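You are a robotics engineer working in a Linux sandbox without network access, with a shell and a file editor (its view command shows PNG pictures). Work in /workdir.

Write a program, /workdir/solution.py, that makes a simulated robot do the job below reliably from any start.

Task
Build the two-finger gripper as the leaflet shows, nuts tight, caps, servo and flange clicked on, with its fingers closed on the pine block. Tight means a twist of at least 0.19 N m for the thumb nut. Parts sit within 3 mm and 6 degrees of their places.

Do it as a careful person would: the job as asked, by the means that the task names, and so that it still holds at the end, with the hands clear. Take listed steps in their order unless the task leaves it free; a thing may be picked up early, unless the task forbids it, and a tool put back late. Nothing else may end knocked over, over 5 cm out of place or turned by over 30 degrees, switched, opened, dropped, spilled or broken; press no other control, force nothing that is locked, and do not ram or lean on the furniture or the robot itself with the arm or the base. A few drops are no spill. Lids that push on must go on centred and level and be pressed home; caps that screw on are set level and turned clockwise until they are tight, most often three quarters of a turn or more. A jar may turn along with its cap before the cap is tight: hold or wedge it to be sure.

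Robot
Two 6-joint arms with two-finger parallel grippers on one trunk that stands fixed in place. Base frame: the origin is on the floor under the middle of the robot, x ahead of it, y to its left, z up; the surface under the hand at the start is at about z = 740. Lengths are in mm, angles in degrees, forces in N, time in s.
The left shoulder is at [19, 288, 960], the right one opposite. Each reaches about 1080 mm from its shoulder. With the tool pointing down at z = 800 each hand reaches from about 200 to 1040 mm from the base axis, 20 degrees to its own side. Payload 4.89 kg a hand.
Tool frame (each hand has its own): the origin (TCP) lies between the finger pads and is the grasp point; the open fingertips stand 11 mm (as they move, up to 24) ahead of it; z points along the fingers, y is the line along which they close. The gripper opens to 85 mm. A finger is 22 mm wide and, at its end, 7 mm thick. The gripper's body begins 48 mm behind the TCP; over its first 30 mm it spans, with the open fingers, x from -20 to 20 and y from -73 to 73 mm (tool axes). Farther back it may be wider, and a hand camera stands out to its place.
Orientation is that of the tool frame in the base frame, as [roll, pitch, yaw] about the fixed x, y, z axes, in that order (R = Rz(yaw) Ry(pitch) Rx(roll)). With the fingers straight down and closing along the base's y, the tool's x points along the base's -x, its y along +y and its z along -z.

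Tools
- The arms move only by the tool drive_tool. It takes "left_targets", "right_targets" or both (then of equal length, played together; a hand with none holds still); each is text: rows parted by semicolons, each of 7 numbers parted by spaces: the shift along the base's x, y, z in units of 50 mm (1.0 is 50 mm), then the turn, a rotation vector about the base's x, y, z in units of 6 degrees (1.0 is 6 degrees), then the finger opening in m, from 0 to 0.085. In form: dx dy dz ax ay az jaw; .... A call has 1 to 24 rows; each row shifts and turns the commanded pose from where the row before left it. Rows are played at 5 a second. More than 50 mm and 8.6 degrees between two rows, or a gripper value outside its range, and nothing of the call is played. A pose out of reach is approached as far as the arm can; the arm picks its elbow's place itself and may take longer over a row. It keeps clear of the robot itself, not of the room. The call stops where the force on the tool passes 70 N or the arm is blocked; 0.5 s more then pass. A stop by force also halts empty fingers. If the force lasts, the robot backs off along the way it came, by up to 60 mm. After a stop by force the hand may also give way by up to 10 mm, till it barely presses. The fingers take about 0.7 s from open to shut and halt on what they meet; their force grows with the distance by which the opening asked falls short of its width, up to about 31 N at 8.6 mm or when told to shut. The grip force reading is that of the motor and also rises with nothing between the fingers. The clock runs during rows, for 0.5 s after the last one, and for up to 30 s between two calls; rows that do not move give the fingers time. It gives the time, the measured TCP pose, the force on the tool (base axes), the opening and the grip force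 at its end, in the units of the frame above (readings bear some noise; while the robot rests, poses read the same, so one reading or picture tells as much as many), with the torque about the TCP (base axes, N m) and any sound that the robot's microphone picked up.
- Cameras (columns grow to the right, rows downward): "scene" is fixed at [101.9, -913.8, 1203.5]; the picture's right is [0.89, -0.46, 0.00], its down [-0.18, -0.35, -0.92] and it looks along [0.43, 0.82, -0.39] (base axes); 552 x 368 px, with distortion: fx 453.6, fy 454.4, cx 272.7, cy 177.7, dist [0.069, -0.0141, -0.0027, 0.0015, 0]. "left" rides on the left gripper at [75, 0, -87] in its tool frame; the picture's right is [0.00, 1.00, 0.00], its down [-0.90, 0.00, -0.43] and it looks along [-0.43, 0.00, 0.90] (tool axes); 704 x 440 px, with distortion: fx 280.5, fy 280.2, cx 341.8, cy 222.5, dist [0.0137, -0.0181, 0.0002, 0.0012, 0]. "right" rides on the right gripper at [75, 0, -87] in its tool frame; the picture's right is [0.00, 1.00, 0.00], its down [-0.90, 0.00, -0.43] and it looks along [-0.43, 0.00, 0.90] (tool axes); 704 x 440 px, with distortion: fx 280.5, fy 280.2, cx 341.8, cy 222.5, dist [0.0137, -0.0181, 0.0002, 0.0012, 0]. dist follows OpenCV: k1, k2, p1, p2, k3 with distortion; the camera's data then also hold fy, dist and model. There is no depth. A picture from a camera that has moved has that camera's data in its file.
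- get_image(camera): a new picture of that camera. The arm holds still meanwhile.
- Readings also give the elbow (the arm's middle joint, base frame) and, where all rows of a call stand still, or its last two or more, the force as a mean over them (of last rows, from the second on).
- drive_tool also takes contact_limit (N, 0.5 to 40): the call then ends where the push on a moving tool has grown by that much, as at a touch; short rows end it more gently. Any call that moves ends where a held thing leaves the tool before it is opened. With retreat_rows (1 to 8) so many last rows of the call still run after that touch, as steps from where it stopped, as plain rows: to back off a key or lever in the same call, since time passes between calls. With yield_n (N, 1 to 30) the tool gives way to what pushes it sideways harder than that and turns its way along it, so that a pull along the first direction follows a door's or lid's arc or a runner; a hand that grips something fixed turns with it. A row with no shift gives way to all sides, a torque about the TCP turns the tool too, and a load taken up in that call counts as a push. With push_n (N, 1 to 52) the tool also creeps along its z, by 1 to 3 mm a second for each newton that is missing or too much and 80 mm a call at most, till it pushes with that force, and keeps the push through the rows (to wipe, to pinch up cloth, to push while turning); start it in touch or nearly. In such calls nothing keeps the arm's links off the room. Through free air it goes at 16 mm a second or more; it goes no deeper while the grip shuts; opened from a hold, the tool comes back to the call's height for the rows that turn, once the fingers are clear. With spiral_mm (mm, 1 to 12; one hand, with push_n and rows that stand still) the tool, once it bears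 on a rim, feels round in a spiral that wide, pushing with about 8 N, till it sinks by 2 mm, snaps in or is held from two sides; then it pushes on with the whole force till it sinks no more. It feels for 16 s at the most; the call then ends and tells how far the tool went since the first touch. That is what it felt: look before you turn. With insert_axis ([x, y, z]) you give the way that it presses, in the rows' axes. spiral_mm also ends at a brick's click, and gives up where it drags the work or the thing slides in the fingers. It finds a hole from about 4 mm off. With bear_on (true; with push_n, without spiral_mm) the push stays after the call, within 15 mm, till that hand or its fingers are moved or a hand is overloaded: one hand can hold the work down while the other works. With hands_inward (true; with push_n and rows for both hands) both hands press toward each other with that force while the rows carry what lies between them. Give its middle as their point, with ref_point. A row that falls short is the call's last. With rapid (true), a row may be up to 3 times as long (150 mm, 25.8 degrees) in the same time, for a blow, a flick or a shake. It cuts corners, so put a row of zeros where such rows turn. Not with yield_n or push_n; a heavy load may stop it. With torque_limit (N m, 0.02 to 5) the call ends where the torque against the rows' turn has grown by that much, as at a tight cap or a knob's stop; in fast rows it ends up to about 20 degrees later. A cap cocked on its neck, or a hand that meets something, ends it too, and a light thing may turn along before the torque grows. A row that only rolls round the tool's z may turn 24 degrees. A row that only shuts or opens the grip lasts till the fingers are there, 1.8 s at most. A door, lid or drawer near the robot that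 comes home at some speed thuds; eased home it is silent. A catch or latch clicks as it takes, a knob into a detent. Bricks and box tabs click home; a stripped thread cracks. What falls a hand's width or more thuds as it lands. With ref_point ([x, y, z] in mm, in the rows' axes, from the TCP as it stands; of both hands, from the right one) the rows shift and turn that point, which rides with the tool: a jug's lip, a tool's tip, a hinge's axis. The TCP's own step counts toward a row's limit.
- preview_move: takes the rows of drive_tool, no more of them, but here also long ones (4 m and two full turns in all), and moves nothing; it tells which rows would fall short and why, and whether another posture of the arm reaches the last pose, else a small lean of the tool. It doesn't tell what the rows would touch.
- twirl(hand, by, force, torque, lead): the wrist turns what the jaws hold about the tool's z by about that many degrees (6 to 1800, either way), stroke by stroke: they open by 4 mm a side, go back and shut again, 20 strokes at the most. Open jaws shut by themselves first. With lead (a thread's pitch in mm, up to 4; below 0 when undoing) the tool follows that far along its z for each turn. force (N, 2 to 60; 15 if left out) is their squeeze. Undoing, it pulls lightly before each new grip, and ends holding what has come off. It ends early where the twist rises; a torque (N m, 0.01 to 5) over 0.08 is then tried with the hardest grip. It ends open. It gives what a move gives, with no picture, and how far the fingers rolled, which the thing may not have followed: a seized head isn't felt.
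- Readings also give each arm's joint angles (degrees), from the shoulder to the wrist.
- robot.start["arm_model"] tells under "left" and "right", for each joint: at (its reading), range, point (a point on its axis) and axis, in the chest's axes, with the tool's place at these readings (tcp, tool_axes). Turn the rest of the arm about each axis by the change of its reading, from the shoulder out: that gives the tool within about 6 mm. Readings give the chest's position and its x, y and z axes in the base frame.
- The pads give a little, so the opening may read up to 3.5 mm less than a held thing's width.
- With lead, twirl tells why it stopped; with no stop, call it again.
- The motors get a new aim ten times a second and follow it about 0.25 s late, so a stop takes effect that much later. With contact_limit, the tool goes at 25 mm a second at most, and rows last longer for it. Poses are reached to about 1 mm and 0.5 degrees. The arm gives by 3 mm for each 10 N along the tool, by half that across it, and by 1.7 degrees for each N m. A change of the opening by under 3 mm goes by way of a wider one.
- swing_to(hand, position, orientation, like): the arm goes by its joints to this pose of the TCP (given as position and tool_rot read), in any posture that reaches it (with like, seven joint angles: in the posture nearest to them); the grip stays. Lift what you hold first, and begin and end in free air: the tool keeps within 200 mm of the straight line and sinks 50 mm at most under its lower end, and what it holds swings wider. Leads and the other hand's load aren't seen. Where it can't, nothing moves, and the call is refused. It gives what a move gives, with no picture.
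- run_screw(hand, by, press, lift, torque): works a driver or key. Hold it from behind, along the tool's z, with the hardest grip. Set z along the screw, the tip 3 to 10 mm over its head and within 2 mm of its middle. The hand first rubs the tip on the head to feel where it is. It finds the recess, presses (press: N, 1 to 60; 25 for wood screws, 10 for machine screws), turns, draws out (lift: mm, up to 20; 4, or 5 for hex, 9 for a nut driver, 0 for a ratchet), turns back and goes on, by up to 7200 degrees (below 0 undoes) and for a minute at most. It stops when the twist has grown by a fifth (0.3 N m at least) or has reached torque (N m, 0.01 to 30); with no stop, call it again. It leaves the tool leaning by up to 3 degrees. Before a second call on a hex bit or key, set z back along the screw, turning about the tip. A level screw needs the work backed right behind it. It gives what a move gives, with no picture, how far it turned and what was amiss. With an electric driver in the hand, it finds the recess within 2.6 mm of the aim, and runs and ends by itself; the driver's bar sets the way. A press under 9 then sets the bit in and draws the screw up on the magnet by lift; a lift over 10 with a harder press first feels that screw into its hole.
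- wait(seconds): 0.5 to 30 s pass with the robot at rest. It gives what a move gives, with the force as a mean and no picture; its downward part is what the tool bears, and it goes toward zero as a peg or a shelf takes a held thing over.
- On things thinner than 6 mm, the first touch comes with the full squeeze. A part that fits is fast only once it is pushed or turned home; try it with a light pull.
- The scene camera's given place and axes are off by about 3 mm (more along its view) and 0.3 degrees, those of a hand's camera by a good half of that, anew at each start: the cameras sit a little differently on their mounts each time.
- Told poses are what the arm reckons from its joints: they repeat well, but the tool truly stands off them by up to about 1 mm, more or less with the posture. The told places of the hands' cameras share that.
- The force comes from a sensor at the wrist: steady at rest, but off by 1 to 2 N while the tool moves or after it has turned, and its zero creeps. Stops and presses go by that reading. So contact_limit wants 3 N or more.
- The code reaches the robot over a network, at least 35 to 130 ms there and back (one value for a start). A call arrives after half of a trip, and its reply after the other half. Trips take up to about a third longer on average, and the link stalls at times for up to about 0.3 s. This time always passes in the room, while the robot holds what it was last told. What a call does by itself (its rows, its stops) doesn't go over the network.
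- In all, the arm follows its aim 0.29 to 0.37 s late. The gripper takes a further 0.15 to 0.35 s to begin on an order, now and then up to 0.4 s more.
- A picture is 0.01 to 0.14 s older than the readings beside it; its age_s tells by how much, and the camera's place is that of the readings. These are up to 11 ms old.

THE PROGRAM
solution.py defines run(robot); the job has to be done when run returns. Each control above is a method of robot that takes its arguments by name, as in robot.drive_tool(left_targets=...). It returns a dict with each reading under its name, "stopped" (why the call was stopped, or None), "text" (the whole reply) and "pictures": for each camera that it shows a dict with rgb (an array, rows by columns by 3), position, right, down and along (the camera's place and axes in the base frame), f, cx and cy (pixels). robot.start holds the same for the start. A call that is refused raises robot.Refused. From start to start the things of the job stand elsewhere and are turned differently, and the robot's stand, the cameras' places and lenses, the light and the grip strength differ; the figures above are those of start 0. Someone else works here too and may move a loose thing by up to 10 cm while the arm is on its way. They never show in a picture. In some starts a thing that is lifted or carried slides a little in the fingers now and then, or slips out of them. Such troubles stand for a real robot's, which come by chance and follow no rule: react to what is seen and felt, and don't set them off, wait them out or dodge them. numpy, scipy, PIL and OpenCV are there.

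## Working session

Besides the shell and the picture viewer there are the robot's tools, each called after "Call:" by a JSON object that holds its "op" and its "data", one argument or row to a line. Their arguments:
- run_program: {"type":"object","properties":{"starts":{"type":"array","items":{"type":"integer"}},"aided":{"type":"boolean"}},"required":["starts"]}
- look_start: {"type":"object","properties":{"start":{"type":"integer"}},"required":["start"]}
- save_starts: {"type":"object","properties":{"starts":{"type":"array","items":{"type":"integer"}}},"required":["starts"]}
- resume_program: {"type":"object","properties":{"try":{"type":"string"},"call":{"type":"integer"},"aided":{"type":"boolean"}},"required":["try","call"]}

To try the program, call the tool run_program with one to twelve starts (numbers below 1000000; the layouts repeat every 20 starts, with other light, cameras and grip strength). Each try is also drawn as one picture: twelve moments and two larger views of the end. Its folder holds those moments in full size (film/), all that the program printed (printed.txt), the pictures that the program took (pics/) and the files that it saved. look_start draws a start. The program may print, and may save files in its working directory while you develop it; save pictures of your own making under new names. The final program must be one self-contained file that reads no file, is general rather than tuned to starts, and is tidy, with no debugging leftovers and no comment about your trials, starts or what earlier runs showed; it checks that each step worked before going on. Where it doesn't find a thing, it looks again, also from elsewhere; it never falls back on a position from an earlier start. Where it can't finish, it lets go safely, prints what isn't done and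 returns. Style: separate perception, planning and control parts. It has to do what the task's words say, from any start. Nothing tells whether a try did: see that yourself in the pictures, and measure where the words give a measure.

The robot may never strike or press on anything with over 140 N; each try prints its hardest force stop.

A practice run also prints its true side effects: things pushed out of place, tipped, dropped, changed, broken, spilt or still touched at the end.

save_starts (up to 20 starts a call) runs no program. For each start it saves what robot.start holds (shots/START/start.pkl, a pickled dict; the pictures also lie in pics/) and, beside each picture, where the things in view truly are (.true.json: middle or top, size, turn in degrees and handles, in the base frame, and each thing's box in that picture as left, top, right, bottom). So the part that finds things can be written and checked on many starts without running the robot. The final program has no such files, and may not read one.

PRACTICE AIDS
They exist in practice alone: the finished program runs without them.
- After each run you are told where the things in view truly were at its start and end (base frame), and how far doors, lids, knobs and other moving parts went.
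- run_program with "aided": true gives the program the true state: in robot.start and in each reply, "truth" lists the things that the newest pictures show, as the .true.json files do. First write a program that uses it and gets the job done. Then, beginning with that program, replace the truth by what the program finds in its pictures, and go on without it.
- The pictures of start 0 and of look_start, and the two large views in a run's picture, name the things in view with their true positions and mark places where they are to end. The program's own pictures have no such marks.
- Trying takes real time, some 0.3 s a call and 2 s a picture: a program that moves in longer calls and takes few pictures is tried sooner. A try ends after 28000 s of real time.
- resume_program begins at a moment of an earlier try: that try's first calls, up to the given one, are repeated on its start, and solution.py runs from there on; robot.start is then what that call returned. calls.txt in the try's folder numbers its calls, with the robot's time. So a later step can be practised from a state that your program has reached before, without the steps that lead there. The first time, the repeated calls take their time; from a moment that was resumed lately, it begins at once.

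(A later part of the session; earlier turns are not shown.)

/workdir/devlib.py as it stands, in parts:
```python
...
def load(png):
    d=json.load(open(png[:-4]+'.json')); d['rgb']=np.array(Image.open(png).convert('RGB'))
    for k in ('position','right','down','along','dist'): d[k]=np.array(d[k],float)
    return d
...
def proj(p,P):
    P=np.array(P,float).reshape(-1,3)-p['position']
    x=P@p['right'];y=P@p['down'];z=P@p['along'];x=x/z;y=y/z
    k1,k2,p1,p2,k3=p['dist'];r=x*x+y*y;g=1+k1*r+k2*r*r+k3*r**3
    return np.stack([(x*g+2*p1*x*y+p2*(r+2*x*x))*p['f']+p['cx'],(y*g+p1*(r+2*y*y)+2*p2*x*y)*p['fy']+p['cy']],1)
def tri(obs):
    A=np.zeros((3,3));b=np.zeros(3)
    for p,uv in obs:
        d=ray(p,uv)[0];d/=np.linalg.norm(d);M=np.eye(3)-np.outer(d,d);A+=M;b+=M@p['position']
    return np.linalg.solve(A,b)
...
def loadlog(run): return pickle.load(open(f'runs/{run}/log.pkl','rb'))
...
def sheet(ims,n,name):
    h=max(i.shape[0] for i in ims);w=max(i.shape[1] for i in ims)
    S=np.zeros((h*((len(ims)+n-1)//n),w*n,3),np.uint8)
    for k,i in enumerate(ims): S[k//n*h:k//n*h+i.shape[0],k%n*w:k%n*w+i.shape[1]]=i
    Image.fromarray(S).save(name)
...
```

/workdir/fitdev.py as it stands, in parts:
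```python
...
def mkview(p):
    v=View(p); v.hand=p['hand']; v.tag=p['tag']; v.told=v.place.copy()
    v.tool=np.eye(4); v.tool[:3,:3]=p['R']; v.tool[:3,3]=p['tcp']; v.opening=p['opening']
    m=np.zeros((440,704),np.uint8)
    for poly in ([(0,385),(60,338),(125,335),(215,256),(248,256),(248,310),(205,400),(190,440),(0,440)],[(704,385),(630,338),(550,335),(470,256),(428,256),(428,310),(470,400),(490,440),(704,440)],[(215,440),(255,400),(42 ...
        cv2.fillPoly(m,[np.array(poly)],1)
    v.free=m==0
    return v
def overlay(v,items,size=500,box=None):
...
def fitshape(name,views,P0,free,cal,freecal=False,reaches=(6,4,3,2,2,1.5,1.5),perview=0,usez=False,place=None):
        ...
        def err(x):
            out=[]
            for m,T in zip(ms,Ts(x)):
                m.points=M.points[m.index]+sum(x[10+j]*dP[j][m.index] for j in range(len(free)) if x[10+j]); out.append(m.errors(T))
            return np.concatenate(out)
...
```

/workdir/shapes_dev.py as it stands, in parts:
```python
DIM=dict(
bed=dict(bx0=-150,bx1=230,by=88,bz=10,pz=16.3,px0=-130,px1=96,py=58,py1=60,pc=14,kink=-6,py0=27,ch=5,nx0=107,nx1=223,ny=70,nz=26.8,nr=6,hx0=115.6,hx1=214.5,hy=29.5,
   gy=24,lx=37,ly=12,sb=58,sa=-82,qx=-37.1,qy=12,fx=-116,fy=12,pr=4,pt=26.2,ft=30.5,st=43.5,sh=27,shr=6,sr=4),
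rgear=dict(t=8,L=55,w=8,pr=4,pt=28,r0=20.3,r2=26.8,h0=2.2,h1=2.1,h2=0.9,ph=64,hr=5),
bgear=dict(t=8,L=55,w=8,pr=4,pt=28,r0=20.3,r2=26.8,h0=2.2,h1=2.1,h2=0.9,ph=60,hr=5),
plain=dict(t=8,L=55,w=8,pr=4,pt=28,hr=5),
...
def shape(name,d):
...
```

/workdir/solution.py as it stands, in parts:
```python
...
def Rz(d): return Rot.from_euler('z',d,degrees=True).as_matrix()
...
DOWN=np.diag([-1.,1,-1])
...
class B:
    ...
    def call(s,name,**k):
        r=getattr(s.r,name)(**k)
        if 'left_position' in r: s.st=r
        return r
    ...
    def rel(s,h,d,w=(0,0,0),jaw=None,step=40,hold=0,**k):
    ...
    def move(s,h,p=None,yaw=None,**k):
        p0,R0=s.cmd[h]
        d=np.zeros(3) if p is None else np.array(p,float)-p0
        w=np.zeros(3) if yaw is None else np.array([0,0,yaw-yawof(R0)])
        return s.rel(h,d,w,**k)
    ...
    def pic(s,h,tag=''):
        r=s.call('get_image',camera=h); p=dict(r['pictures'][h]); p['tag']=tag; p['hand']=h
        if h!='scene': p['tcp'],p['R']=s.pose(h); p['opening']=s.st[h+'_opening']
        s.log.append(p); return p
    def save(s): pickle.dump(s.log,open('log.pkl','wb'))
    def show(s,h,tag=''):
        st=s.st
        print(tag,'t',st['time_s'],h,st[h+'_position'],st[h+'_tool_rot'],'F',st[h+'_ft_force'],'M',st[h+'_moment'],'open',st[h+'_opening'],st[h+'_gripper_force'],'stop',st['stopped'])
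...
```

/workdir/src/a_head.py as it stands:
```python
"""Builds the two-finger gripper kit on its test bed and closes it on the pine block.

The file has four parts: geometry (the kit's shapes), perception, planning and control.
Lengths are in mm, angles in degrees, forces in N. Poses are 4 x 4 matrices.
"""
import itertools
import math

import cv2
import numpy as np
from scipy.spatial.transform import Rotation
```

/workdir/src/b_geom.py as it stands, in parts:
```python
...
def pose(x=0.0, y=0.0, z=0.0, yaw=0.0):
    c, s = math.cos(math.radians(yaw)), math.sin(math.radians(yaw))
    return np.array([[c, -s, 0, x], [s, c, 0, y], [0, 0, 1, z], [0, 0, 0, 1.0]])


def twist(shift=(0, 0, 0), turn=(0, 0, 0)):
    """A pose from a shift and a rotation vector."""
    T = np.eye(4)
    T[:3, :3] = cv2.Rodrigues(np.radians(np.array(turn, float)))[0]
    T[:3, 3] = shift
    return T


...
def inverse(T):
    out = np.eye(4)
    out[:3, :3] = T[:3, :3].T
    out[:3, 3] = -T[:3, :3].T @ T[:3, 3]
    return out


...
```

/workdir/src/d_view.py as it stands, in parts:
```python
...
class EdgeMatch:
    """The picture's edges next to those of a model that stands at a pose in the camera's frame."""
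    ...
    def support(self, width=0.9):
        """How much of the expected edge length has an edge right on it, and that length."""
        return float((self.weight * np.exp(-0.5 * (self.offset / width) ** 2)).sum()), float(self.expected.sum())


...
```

View /workdir/tmp/b.png

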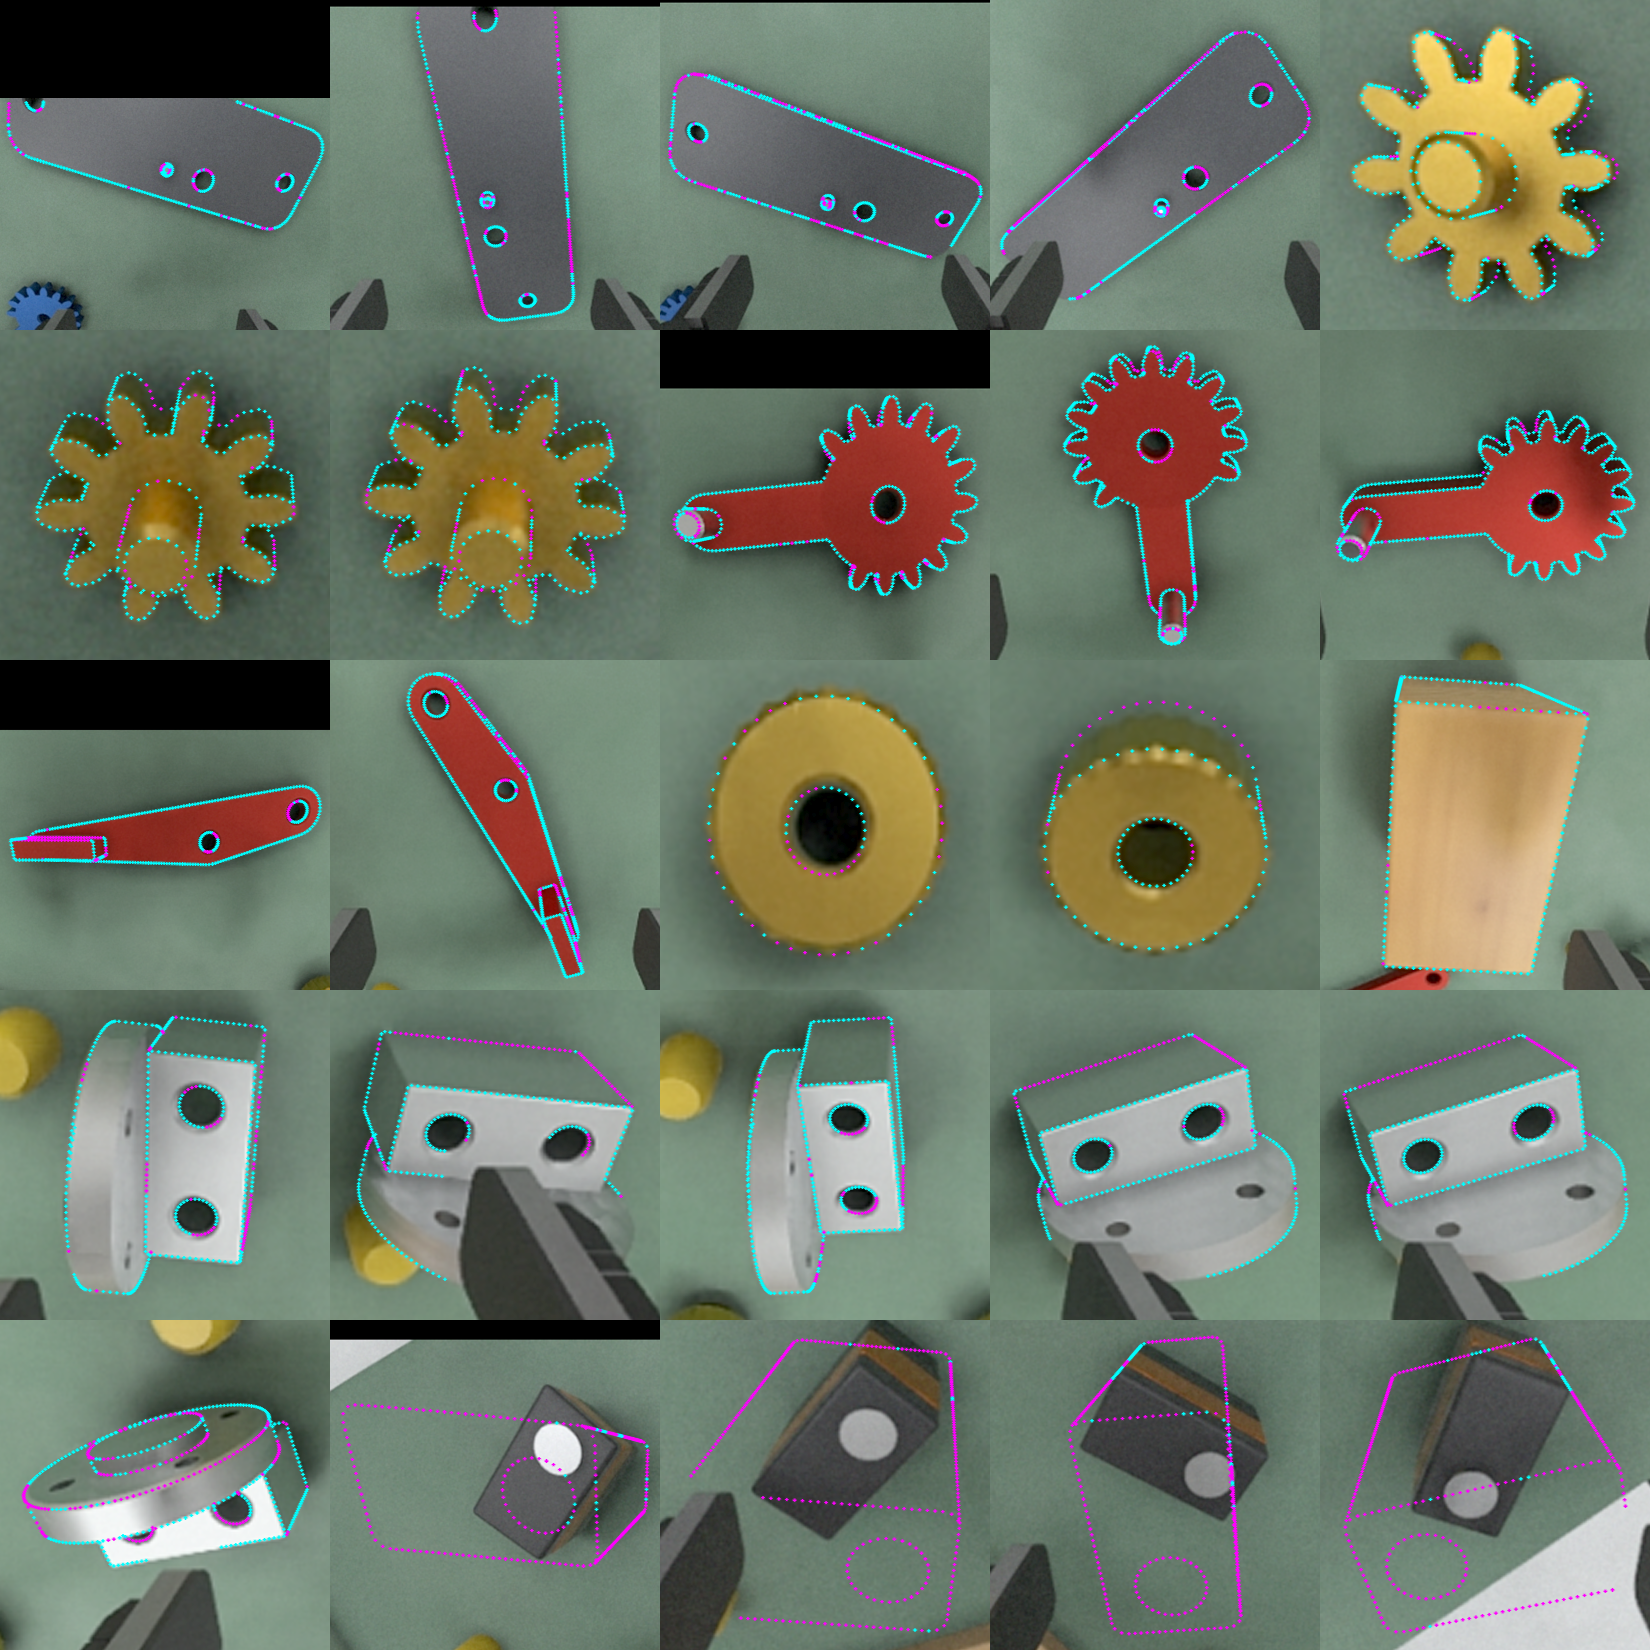

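```bash
cd /workdir; cat > t3.py <<'E'
from fitdev import *
from devlib import tri,proj
R=loadlog('004_start0'); L=[mkview(p) for p in R]
D0,cal,calr=pickle.load(open('tmp/dim2.pkl','rb'))
for k in D0:
    if k!='servo': DIM[k].update(D0[k])
def disc(p):
    g=p['rgb'].min(2); m=(g>100).astype(np.uint8); n,l,s,c=cv2.connectedComponentsWithStats(m)
    q0=proj(p,[(315,100,775)])[0]
    return min((c[i] for i in range(1,n) if 300<s[i,4]<3500),key=lambda q:np.hypot(*(q-q0)))
d=tri([(R[i],disc(R[i])) for i in range(15,21)]); print(d); DIM['servo']['t']=d[2]-740.3
V=[v for v in L if v.tag=='servo']; M=shape('servo',DIM['servo'])
sc=[(sum(EdgeMatch(v,M,inverse(v.told@twist(cal[:3],cal[3:]))@pose(d[0],d[1],740.3,y),3).support(2)[0] for v in V),y) for y in range(0,360,5)]
P,_,it=fitshape('servo',V,(d[0],d[1],740.3,max(sc)[1]),['x0','x1','w','t','mr'],cal,reaches=(8,6,5,4,3,3,2,2))
its=it[:4]
V=[v for v in L if v.tag=='cover']
DIM['cover'].update(t=7,x0=-94,x1=70,w=27,sa=-82,sb=58)
P,_,it=fitshape('cover',V,(616.87,413.72,740.3,-153.7),['t','c','hr','qr','qx','qy','dx','dy','dt'],cal,reaches=(4,3,3,2,2),perview=.3)
sheet([overlay(*i,size=400) for i in its],4,'tmp/a.png')
a=np.array(Image.open('tmp/a.png')); b=np.hstack([overlay(*it[i],size=800) for i in (2,3)])[100:700]
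Image.fromarray(np.vstack([a,b])).save('tmp/b.png')
E
time python3 t3.py
```

```text
[305.12  96.81 781.4 ]
servo pose [305.8   96.56 740.3  298.17] cal [ 1.08  1.31  0.7   0.15 -0.07  0.13] rms 0.395 support [0.66 0.64 0.63 0.6  0.61 0.59]
    {'x0': -11.37, 'x1': 30.35, 'w': 11.43, 't': 39.53, 'mr': 6.76}
cover pose [ 617.14  413.77  740.3  -153.65] cal [ 1.08  1.31  0.7   0.15 -0.07  0.13] rms 0.415 support [0.55 0.43 0.46 0.43]
    {'t': 7.42, 'c': 11.7, 'hr': 4.57, 'qr': 5.71, 'qx': -36.6, 'qy': 11.79, 'dx': -14.83, 'dy': 12.18, 'dt': 14.55}
[[-0.01 -0.1  -0.04  0.16]
 [-0.26 -0.04  0.17  0.12]
 [-0.2   0.18 -0.2   0.13]]
real	0m2.813s
user	0m2.902s
sys	0m0.405s
```

View /workdir/tmp/b.png

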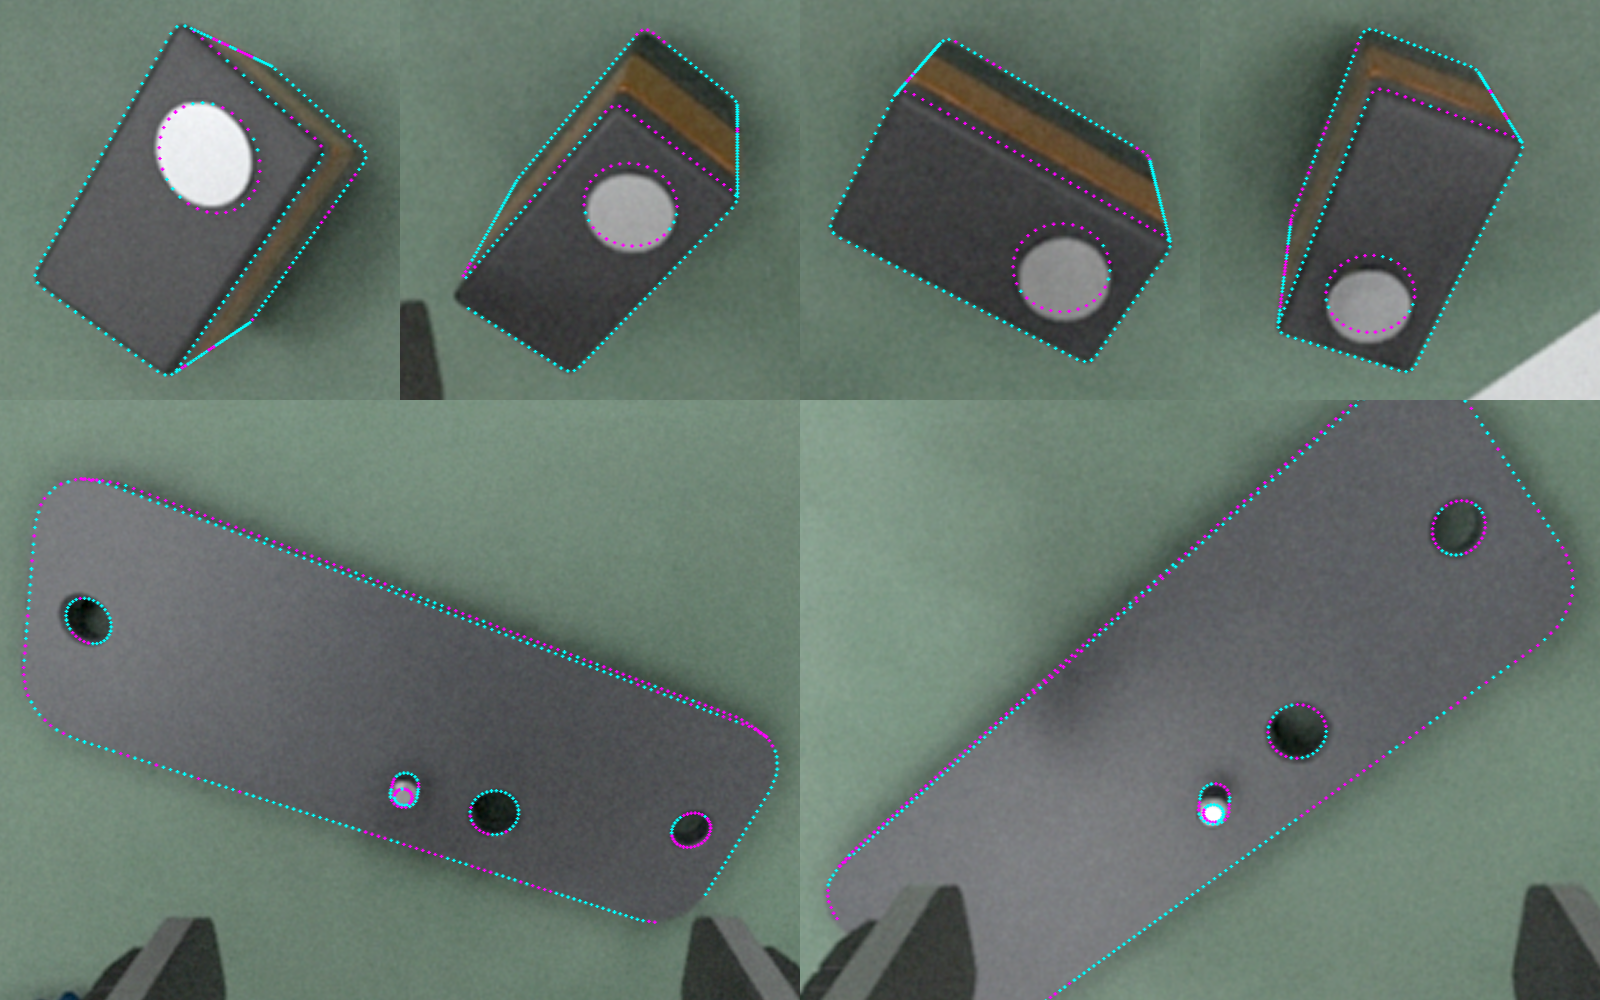

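```bash
cd /workdir
cat mot.txt > solution.py; cat >> solution.py <<'E'
def run(robot):
    b=B(robot); h='left'
    b.move(h,[520,330,900],0); b.move(h,[520,330,830],0)
    for o in (85,70,55,40,25,15,5,0):
        b.rel(h,[0,0,0],jaw=o,hold=3); b.show(h,'open %d'%o); b.pic(h,'open')
    for o in (85,60,40,20,0):
        b.move(h,[520,330,772],0,jaw=o,hold=4)
        r=b.rel(h,[0,0,-25],step=1.5,contact_limit=3); b.show(h,'touch %d'%o)
        if o==85: print(r['text'])
        b.call('wait',seconds=0.5); b.show(h,'  wait')
        b.rel(h,[0,0,0.5]); b.show(h,'  up'); b.rel(h,[0,0,0.5]); b.show(h,'  up');b.rel(h,[0,0,0.5]); b.show(h,'  up')
        b.rel(h,[0,0,10]); print('  err',b.cmd[h][0]-b.pose(h)[0])
    rng=np.random.default_rng(0)
    for k in range(5):
        p=np.array([500,60,830.])+rng.uniform(-60,60,3)*[1,2,0]; y=rng.uniform(-90,90)
        b.move(h,p+[0,0,20],y); b.move(h,p,y); print('arrive',*b.err(h,p,y))
        for i in range(4):
            e=b.err(h,p,y); b.rel(h,e[0]*0.5,e[1]*0.5); print('  fix',*b.err(h,p,y))
        for i in range(5):
            p=p-[0,0,3]; b.rel(h,[0,0,-3]); print('  down',*b.err(h,p,y))
    b.move(h,[500,60,900],0)
    R=Rot.from_euler('x',-65,degrees=True).as_matrix()
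    g='right'
    b.move(g,[500,-300,1000],90)
    w=np.degrees(Rot.from_euler('x',50,degrees=True).as_rotvec())
    b.rel(g,[0,0,0],w); b.rel(g,np.array([500,-100,965])-b.cmd[g][0]); b.show(g)
    for y in (90,0):
        b.move(h,[500,60,900],y)
        for o in (85,55,25,0):
            b.rel(h,[0,0,0],jaw=o,hold=4); p=b.pic(g,'side'); p['other']=b.pose(h)+(b.st['left_opening'],)
    b.save()
E
```

```text
(no output)
```

Call:
{"op": "run_program", "data": {
  "starts": [0]
}}

```text
start 0: the program ran to its end; ended at 154 s after 130 calls; force stops 0; side effects: none; picture: runs/005_start0/film.png
truly, at the start (base frame, mm): blue gear link middle [634.0, 258.0, 754.0], turned -97.0 degrees; plain link middle [645.0, 93.0, 754.0], turned 78.0 degrees; blue finger middle [379.0, 376.0, 756.0], turned -88.0 degrees; finger pad middle [444.0, 510.0, 752.0], turned -44.0 degrees; red gear link middle [599.0, -393.0, 754.0], turned 5.0 degrees; plain link middle [332.0, -60.0, 754.0], turned -9.0 degrees; red finger middle [505.0, -260.0, 756.0], turned 20.0 degrees; finger pad middle [466.0, -498.0, 752.0], turned 132.0 degrees; drive pinion middle [352.0, -118.0, 752.0], turned 160.0 degrees; gear cover middle [626.0, 419.0, 747.0], turned -154.0 degrees; pine block middle [453.0, -404.0, 786.0], turned -92.0 degrees; pivot cap middle [360.0, 8.0, 748.0], turned 128.0 degrees; pivot cap middle [361.0, 192.0, 748.0], turned 32.0 degrees; thumb nut middle [392.0, -207.0, 749.0], turned 164.0 degrees; pivot cap middle [369.0, -302.0, 748.0], turned -111.0 degrees; pivot cap middle [601.0, -325.0, 748.0], turned -31.0 degrees
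truly, at the end (base frame, mm): blue gear link middle [634.0, 258.0, 754.0], turned -97.0 degrees; plain link middle [645.0, 93.0, 754.0], turned 78.0 degrees; blue finger middle [379.0, 376.0, 756.0], turned -88.0 degrees; finger pad middle [444.0, 510.0, 752.0], turned -44.0 degrees; red gear link middle [599.0, -393.0, 754.0], turned 5.0 degrees; plain link middle [332.0, -60.0, 754.0], turned -9.0 degrees; red finger middle [505.0, -260.0, 756.0], turned 20.0 degrees; finger pad middle [466.0, -498.0, 752.0], turned 132.0 degrees; drive pinion middle [352.0, -118.0, 752.0], turned 160.0 degrees; gear cover middle [585.0, 492.0, 747.0], turned -155.0 degrees; pine block middle [453.0, -404.0, 786.0], turned -92.0 degrees; pivot cap middle [360.0, 8.0, 748.0], turned 128.0 degrees; pivot cap middle [361.0, 192.0, 748.0], turned 32.0 degrees; thumb nut middle [392.0, -207.0, 749.0], turned 164.0 degrees; pivot cap middle [369.0, -302.0, 748.0], turned -111.0 degrees; pivot cap middle [601.0, -325.0, 748.0], turned -31.0 degrees
03, 0.0] open 0.0 21.6 stop None
  err [ 0.3 -0.3 -0.4]
arrive [ 1.04 -0.55 -0.3 ] [ 0.19  0.11 -0.13]
  fix [ 0.94 -0.55 -0.5 ] [ 0.19  0.11 -0.13]
  fix [-0.26 -0.15 -0.6 ] [ 0.19  0.11 -0.13]
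  fix [-0.46 -0.05  0.4 ] [ 0.01 -0.3   0.37]
  fix [-0.36 -0.05  0.5 ] [-0.49 -0.13 -0.13]
  down [-0.16  0.25  0.3 ] [-0.49 -0.13 -0.13]
  down [ 0.04 -0.05 -0.2 ] [-0.49 -0.13 -0.13]
  down [ 0.04  0.15 -0.1 ] [-0.39 -0.12 -0.13]
  down [-0.16  0.15  0.  ] [-0.39 -0.12 -0.13]
  down [-0.26  0.25  0.  ] [-0.49 -0.13 -0.13]
arrive [ 1.19  0.26 -0.5 ] [ 0.13 -0.15  0.11]
  fix [-0.31 -0.44 -0.7 ] [ 0.13 -0.15  0.11]
  fix [0.29 0.56 0.2 ] [ 0.13 -0.15  0.11]
  fix [ 0.49 -0.84  0.5 ] [ 0.13 -0.15  0.11]
  fix [-0.21 -0.14 -0.7 ] [-0.35  0.09 -0.39]
  down [-0.11  0.06 -0.4 ] [-0.35  0.09 -0.39]
  down [-0.21 -0.14 -0.3 ] [-0.35  0.09 -0.39]
  down [-0.31  0.06 -0.4 ] [-0.27  0.16 -0.39]
  down [-0.41  0.06  0.  ] [-0.35  0.09 -0.39]
  down [-0.21 -0.04 -0.9 ] [-0.35  0.09 -0.39]
arrive [ 2.13  0.82 -0.9 ] [ 0.2   0.2  -0.11]
  fix [ 0.63  0.22 -1.  ] [ 0.2   0.2  -0.11]
  fix [0.43 0.42 0.  ] [ 0.   -0.2   0.39]
  fix [ 0.03 -0.38 -0.2 ] [ 0.   -0.2  -0.21]
  fix [ 0.03 -0.38 -0.2 ] [ 0.   -0.2  -0.11]
  down [ 0.13 -0.38  0.2 ] [ 0.   -0.2  -0.11]
  down [ 0.13 -0.38  0.3 ] [ 0.   -0.2  -0.11]
  down [ 0.03 -0.38 -0.1 ] [ 0.   -0.2  -0.11]
  down [-0.07 -0.28 -0.2 ] [ 0.   -0.2  -0.11]
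  down [ 0.03 -0.28  0.  ] [ 0.   -0.2  -0.11]
arrive [ 1.99  0.36 -0.7 ] [-0.05  0.09  0.32]
  fix [ 0.69 -0.24 -0.9 ] [-0.11  0.17 -0.18]
  fix [ 0.39 -0.14  0.2 ] [-0.11  0.17 -0.18]
  fix [ 0.49 -0.14  0.1 ] [-0.11  0.17 -0.18]
  fix [ 0.09  0.46 -0.8 ] [ 0.41 -0.1   0.32]
  down [ 0.19  0.56 -0.6 ] [ 0.41 -0.1   0.32]
  down [-0.21  0.46 -0.5 ] [ 0.33 -0.15  0.32]
  down [-0.11  0.46 -0.4 ] [ 0.33 -0.15  0.32]
  down [-0.01  0.76 -0.4 ] [ 0.41 -0.1   0.32]
  down [-0.11  0.96 -0.1 ] [ 0.41 -0.1   0.32]
arrive [ 2.48  0.05 -0.8 ] [ 0.49 -0.12 -0.22]
  fix [ 1.58  0.75 -0.5 ] [0.05 0.19 0.28]
  fix [ 0.28  0.35 -0.4 ] [0.05 0.19 0.28]
  fix [ 0.18  0.35 -0.4 ] [-0.17 -0.27 -0.22]
  fix [-0.42 -0.35 -0.3 ] [-0.17 -0.27 -0.22]
  down [-0.42 -0.45 -0.2 ] [-0.17 -0.27 -0.22]
  down [-0.52 -0.55  0.  ] [-0.17 -0.27 -0.22]
  down [-0.62 -0.45  0.1 ] [-0.17 -0.27 -0.22]
  down [-0.52 -0.45  0.5 ] [-0.17 -0.27 -0.22]
  down [-0.62 -0.55  0.6 ] [-0.17 -0.27 -0.22]
 t 129.4 right [499.3, -99.2, 966.1] [-179.8, 49.9, -89.8] F [-1.4, -0.8, 0.7] M [0.05, -0.14, -0.19] open 85.1 0.1 stop None
```

```bash
cd /workdir; head -62 runs/005_start0/printed.txt | grep -v -E '^(right|chest|left_(j|e))' | cut -c1-170; python3 - <<'E'
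from devlib import *
L=loadlog('005_start0')
ims=[(255*(p['rgb'][200:440,120:570]/255.)**0.6).astype(np.uint8) for p in L[:8]]
ims+=[(255*(p['rgb'][20:330,120:570]/255.)**0.6).astype(np.uint8) for p in L[8:]]
sheet(ims,4,'tmp/a.png')
E
```

```text
open 85 t 4.5 left [519.9, 329.7, 830.5] [179.9, 0.1, -179.9] F [0.1, -0.1, 0.2] M [0.01, 0.0, 0.01] open 85.1 0.1 stop None
open 70 t 6.5 left [519.9, 329.7, 830.5] [179.9, 0.1, -179.9] F [-0.1, 0.2, 0.1] M [-0.03, -0.02, 0.01] open 70.4 0.0 stop None
open 55 t 8.6 left [519.9, 329.7, 830.5] [179.9, 0.1, -179.9] F [-0.1, 0.0, 0.0] M [-0.01, -0.02, 0.02] open 55.2 0.0 stop None
open 40 t 10.6 left [519.9, 329.7, 830.5] [179.9, 0.1, -179.9] F [-0.1, -0.2, 0.1] M [0.02, -0.03, 0.01] open 40.3 0.1 stop None
open 25 t 12.5 left [519.9, 329.7, 830.5] [179.9, 0.1, -179.9] F [0.0, -0.3, 0.2] M [0.03, 0.0, 0.01] open 25.3 0.1 stop None
open 15 t 14.5 left [519.9, 329.7, 830.5] [179.9, 0.1, -179.9] F [-0.2, -0.3, 0.0] M [0.03, -0.03, 0.01] open 15.2 0.1 stop None
open 5 t 16.4 left [519.9, 329.7, 830.5] [179.9, 0.1, -179.9] F [0.0, -0.2, 0.0] M [0.01, 0.0, 0.01] open 4.8 0.1 stop None
open 0 t 18.4 left [519.9, 329.7, 830.5] [179.9, 0.1, -179.9] F [-0.3, -0.2, -0.1] M [0.01, -0.04, 0.01] open 0.0 24.8 stop None
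stopped stopped in row 16 (left hand): the force on the tool changed by as much as was asked; the commanded pose now lies on the row's line, as far along as the tool got
touch 85 t 24.1 left [520.4, 330.0, 751.2] [-179.8, 0.1, -179.9] F [0.1, -0.4, 0.6] M [0.03, 0.02, 0.0] open 85.1 0.0 stop stopped in row 16 (left hand): the force on the
time_s: 24.1
left_position: [520.4, 330.0, 751.2]
left_tool_rot: [-179.8, 0.1, -179.9]
left_ft_force: [0.1, -0.4, 0.6]
left_moment: [0.03, 0.02, 0.0]
left_opening: 85.1
left_gripper_force: 0.0
left joints allow a turn about the tool's z of: [170.0, -180.0]
stopped in row 16 (left hand): the force on the tool changed by as much as was asked; the commanded pose now lies on the row's line, as far along as the tool got
  wait t 25.1 left [520.4, 330.1, 751.2] [-179.8, 0.1, -179.9] F [0.1, -0.2, 0.5] M [0.03, 0.03, 0.0] open 85.1 0.0 stop None
  up t 26.0 left [520.4, 330.1, 751.2] [-179.8, 0.1, -179.9] F [0.1, 0.0, 0.5] M [0.0, 0.04, 0.01] open 85.1 0.1 stop None
  up t 27.0 left [519.6, 329.1, 752.2] [-179.8, 0.1, -179.9] F [0.3, 0.2, -0.3] M [-0.03, 0.04, 0.0] open 85.1 0.1 stop None
  up t 27.9 left [519.6, 329.1, 752.1] [-179.8, 0.1, -179.9] F [0.1, 0.1, -0.2] M [-0.01, 0.01, -0.01] open 85.1 0.0 stop None
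  err [ 0.6  0.  -0.1]
stopped stopped in row 10 (left hand): the force on the tool changed by as much as was asked; the commanded pose now lies on the row's line, as far along as the tool got
touch 60 t 33.1 left [519.4, 329.9, 759.3] [-179.8, 0.1, -179.9] F [0.5, -0.3, 0.9] M [0.02, 0.04, 0.01] open 60.5 0.0 stop stopped in row 10 (left hand): the force on th
  wait t 34.1 left [519.4, 330.0, 759.3] [-179.8, 0.1, -179.9] F [0.1, -0.1, 1.1] M [0.0, 0.03, 0.02] open 60.5 0.1 stop None
  up t 35.0 left [519.5, 330.0, 759.3] [-179.8, 0.1, -179.9] F [0.1, 0.1, 0.7] M [-0.03, 0.02, 0.02] open 60.5 0.2 stop None
  up t 35.9 left [519.7, 329.9, 760.2] [-179.8, 0.1, -179.9] F [0.4, 0.0, 0.3] M [0.0, 0.06, 0.0] open 60.5 0.0 stop None
  up t 36.7 left [519.7, 329.9, 760.1] [-179.8, 0.1, -179.9] F [0.3, 0.2, 0.4] M [-0.01, 0.02, 0.01] open 60.5 0.1 stop None
  err [-0.1  0.   0.2]
stopped stopped in row 8 (left hand): the force on the tool changed by as much as was asked; the commanded pose now lies on the row's line, as far along as the tool got
touch 40 t 41.5 left [520.3, 329.5, 762.8] [-179.8, 0.1, -179.9] F [0.2, 0.1, 1.1] M [-0.03, -0.01, 0.01] open 40.3 0.1 stop stopped in row 8 (left hand): the force on th
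  wait t 42.6 left [520.3, 329.5, 762.8] [-179.8, 0.1, -179.9] F [-0.1, 0.4, 0.8] M [-0.06, -0.01, 0.01] open 40.3 0.1 stop None
  up t 43.5 left [520.3, 329.5, 762.8] [-179.8, 0.1, -179.9] F [0.1, 0.4, 0.8] M [-0.05, 0.01, 0.01] open 40.3 0.1 stop None
  up t 44.4 left [520.3, 329.5, 763.8] [-179.8, 0.1, -179.9] F [-0.2, 0.4, 0.3] M [-0.05, -0.03, 0.01] open 40.3 0.1 stop None
  up t 45.2 left [520.3, 329.5, 763.8] [-179.8, 0.1, -179.9] F [-0.4, 0.4, 0.6] M [-0.05, -0.05, 0.01] open 40.3 0.0 stop None
  err [0.2 0.  0.4]
stopped stopped in row 7 (left hand): the force on the tool changed by as much as was asked; the commanded pose now lies on the row's line, as far along as the tool got
touch 20 t 49.8 left [519.7, 330.7, 764.3] [-179.8, 0.1, 179.6] F [-0.1, -0.1, 0.7] M [0.0, -0.01, 0.0] open 20.3 0.0 stop stopped in row 7 (left hand): the force on the 
  wait t 50.9 left [519.7, 330.8, 764.3] [-179.8, 0.1, 179.6] F [-0.2, -0.1, 0.4] M [0.02, -0.03, 0.0] open 20.3 0.1 stop None
  up t 51.8 left [519.7, 330.8, 764.3] [-179.8, 0.1, 179.6] F [0.0, 0.1, 0.2] M [0.0, -0.01, 0.0] open 20.3 0.0 stop None
  up t 52.6 left [519.5, 330.8, 765.3] [-179.8, 0.1, 179.6] F [0.0, 0.2, 0.0] M [-0.03, 0.0, -0.01] open 20.3 0.0 stop None
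  up t 53.5 left [519.6, 330.8, 765.3] [-179.8, 0.1, 179.6] F [0.0, 0.0, 0.1] M [0.0, -0.01, -0.01] open 20.3 0.2 stop None
  err [0.3 0.7 0. ]
stopped stopped in row 8 (left hand): the force on the tool changed by as much as was asked; the commanded pose now lies on the row's line, as far along as the tool got
touch 0 t 58.2 left [520.3, 329.4, 764.2] [-179.8, 0.1, -179.9] F [0.2, -0.3, 0.5] M [-0.01, 0.03, 0.02] open 0.0 22.4 stop stopped in row 8 (left hand): the force on the
  wait t 59.3 left [520.3, 329.5, 764.3] [-179.8, 0.2, -179.9] F [0.2, -0.1, 0.0] M [0.01, 0.03, 0.0] open 0.0 23.1 stop None
  up t 60.2 left [520.3, 329.5, 764.3] [-179.8, 0.2, -179.9] F [0.1, -0.1, 0.1] M [0.01, 0.02, 0.01] open 0.0 22.8 stop None
  up t 61.0 left [520.1, 329.7, 765.3] [-179.8, 0.2, -179.9] F [0.1, 0.1, -0.6] M [-0.01, 0.02, 0.0] open 0.0 22.4 stop None
```

View /workdir/tmp/a.png

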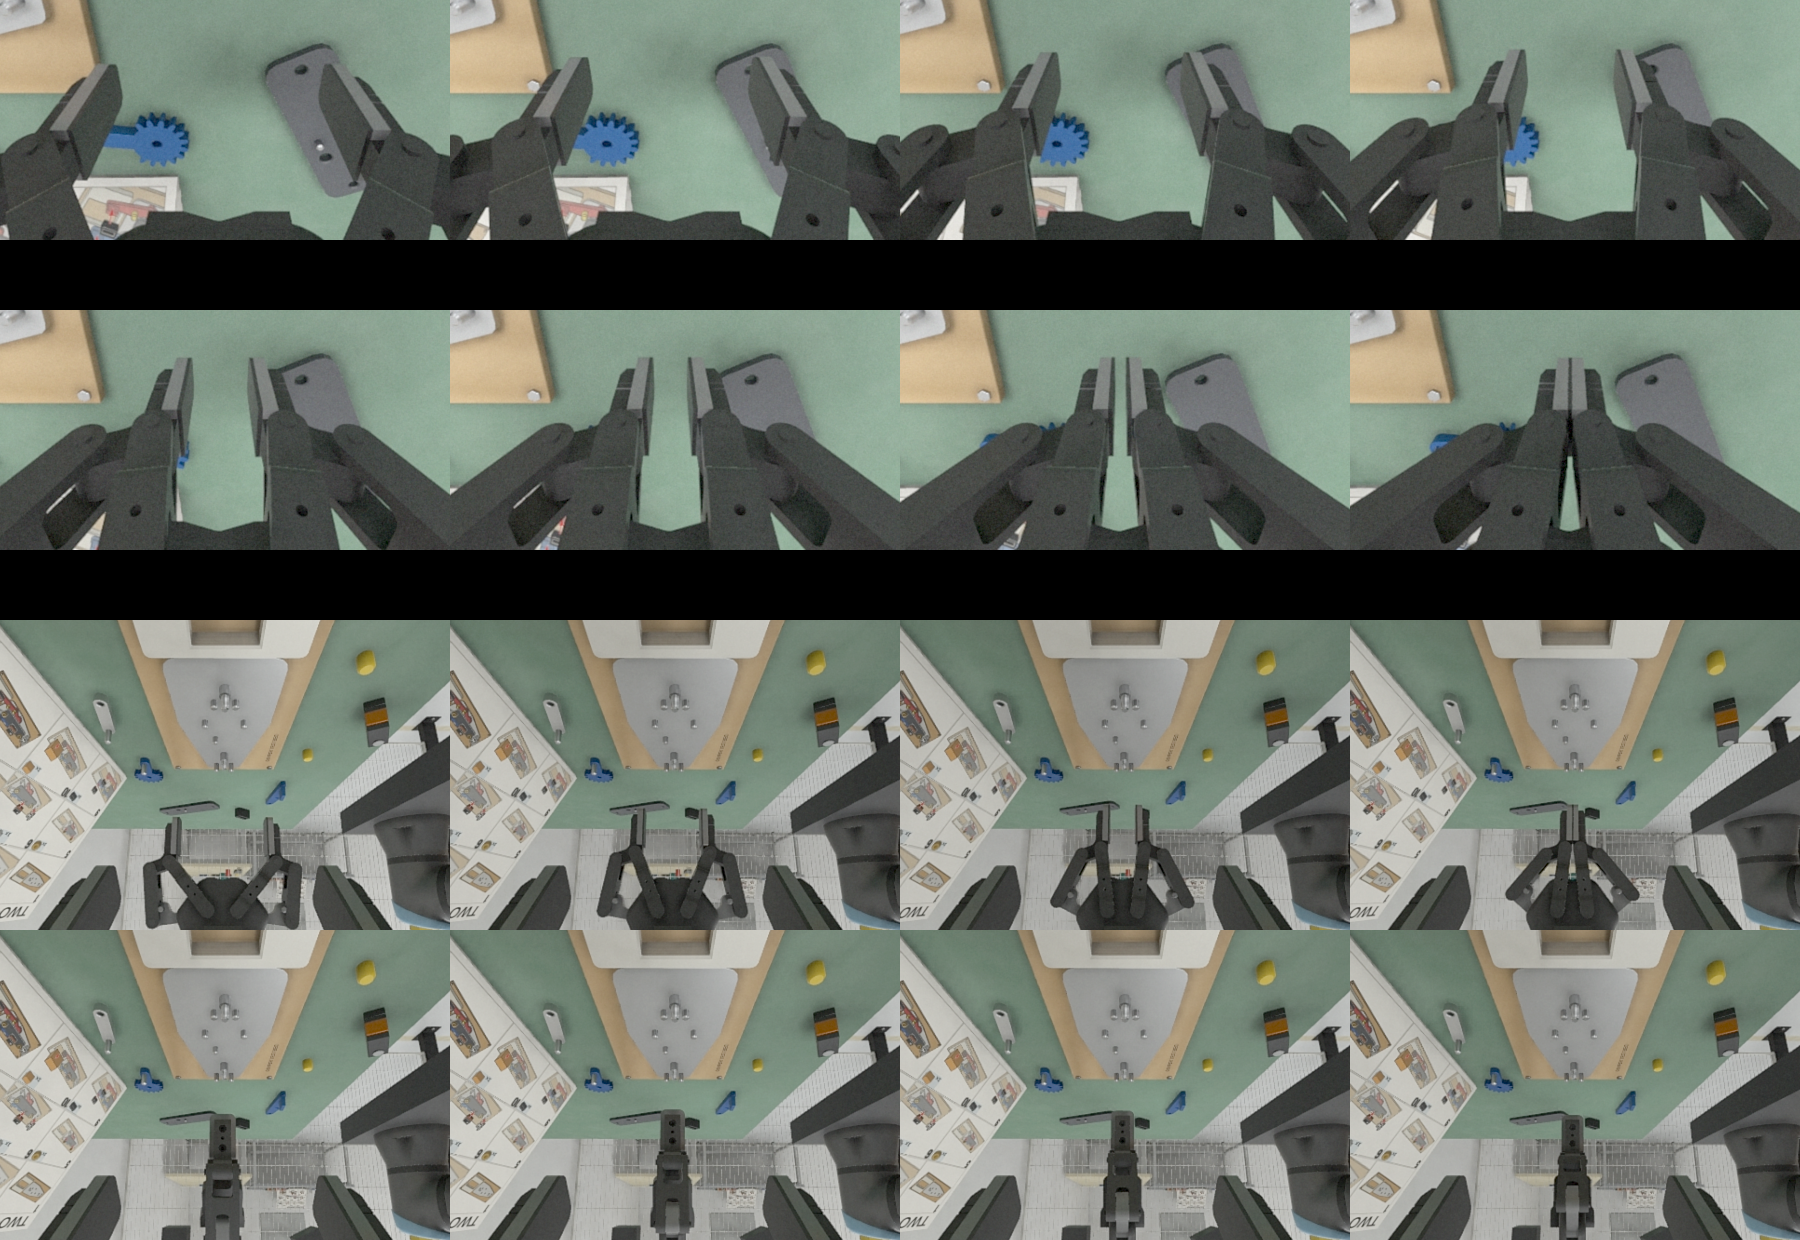

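```bash
cd /workdir
cat mot.txt > solution.py; cat >> solution.py <<'E'
def run(robot):
    b=B(robot); h='left'
    p=np.array([500,60,830.]); b.move(h,p,25)
    def rep(tag):
        c,R=b.cmd[h]; m,Rm=b.pose(h); print(tag,c-p,m-p,b.st['left_tool_rot'],np.degrees(Rot.from_matrix(Rm@(Rz(25)@DOWN).T).as_rotvec()),b.st['left_joint angles'])
    for ax in range(3):
        for s in [0.2]*12+[-0.2]*12:
            b.rel(h,np.eye(3)[ax]*s); rep('xyz'[ax])
    for ax in (2,0):
        for s in [0.15]*8+[-0.15]*8:
            b.rel(h,[0,0,0],np.eye(3)[ax]*s); rep('r'+'xyz'[ax])
    for d in (0,0.3,0.6,0.9):
        r=b.call('swing_to',hand=h,position=list(p+d),orientation=[180,0,205+d/2]); rep('swing %.1f'%d)
    print(r['text'])
E
```

```text
(no output)
```

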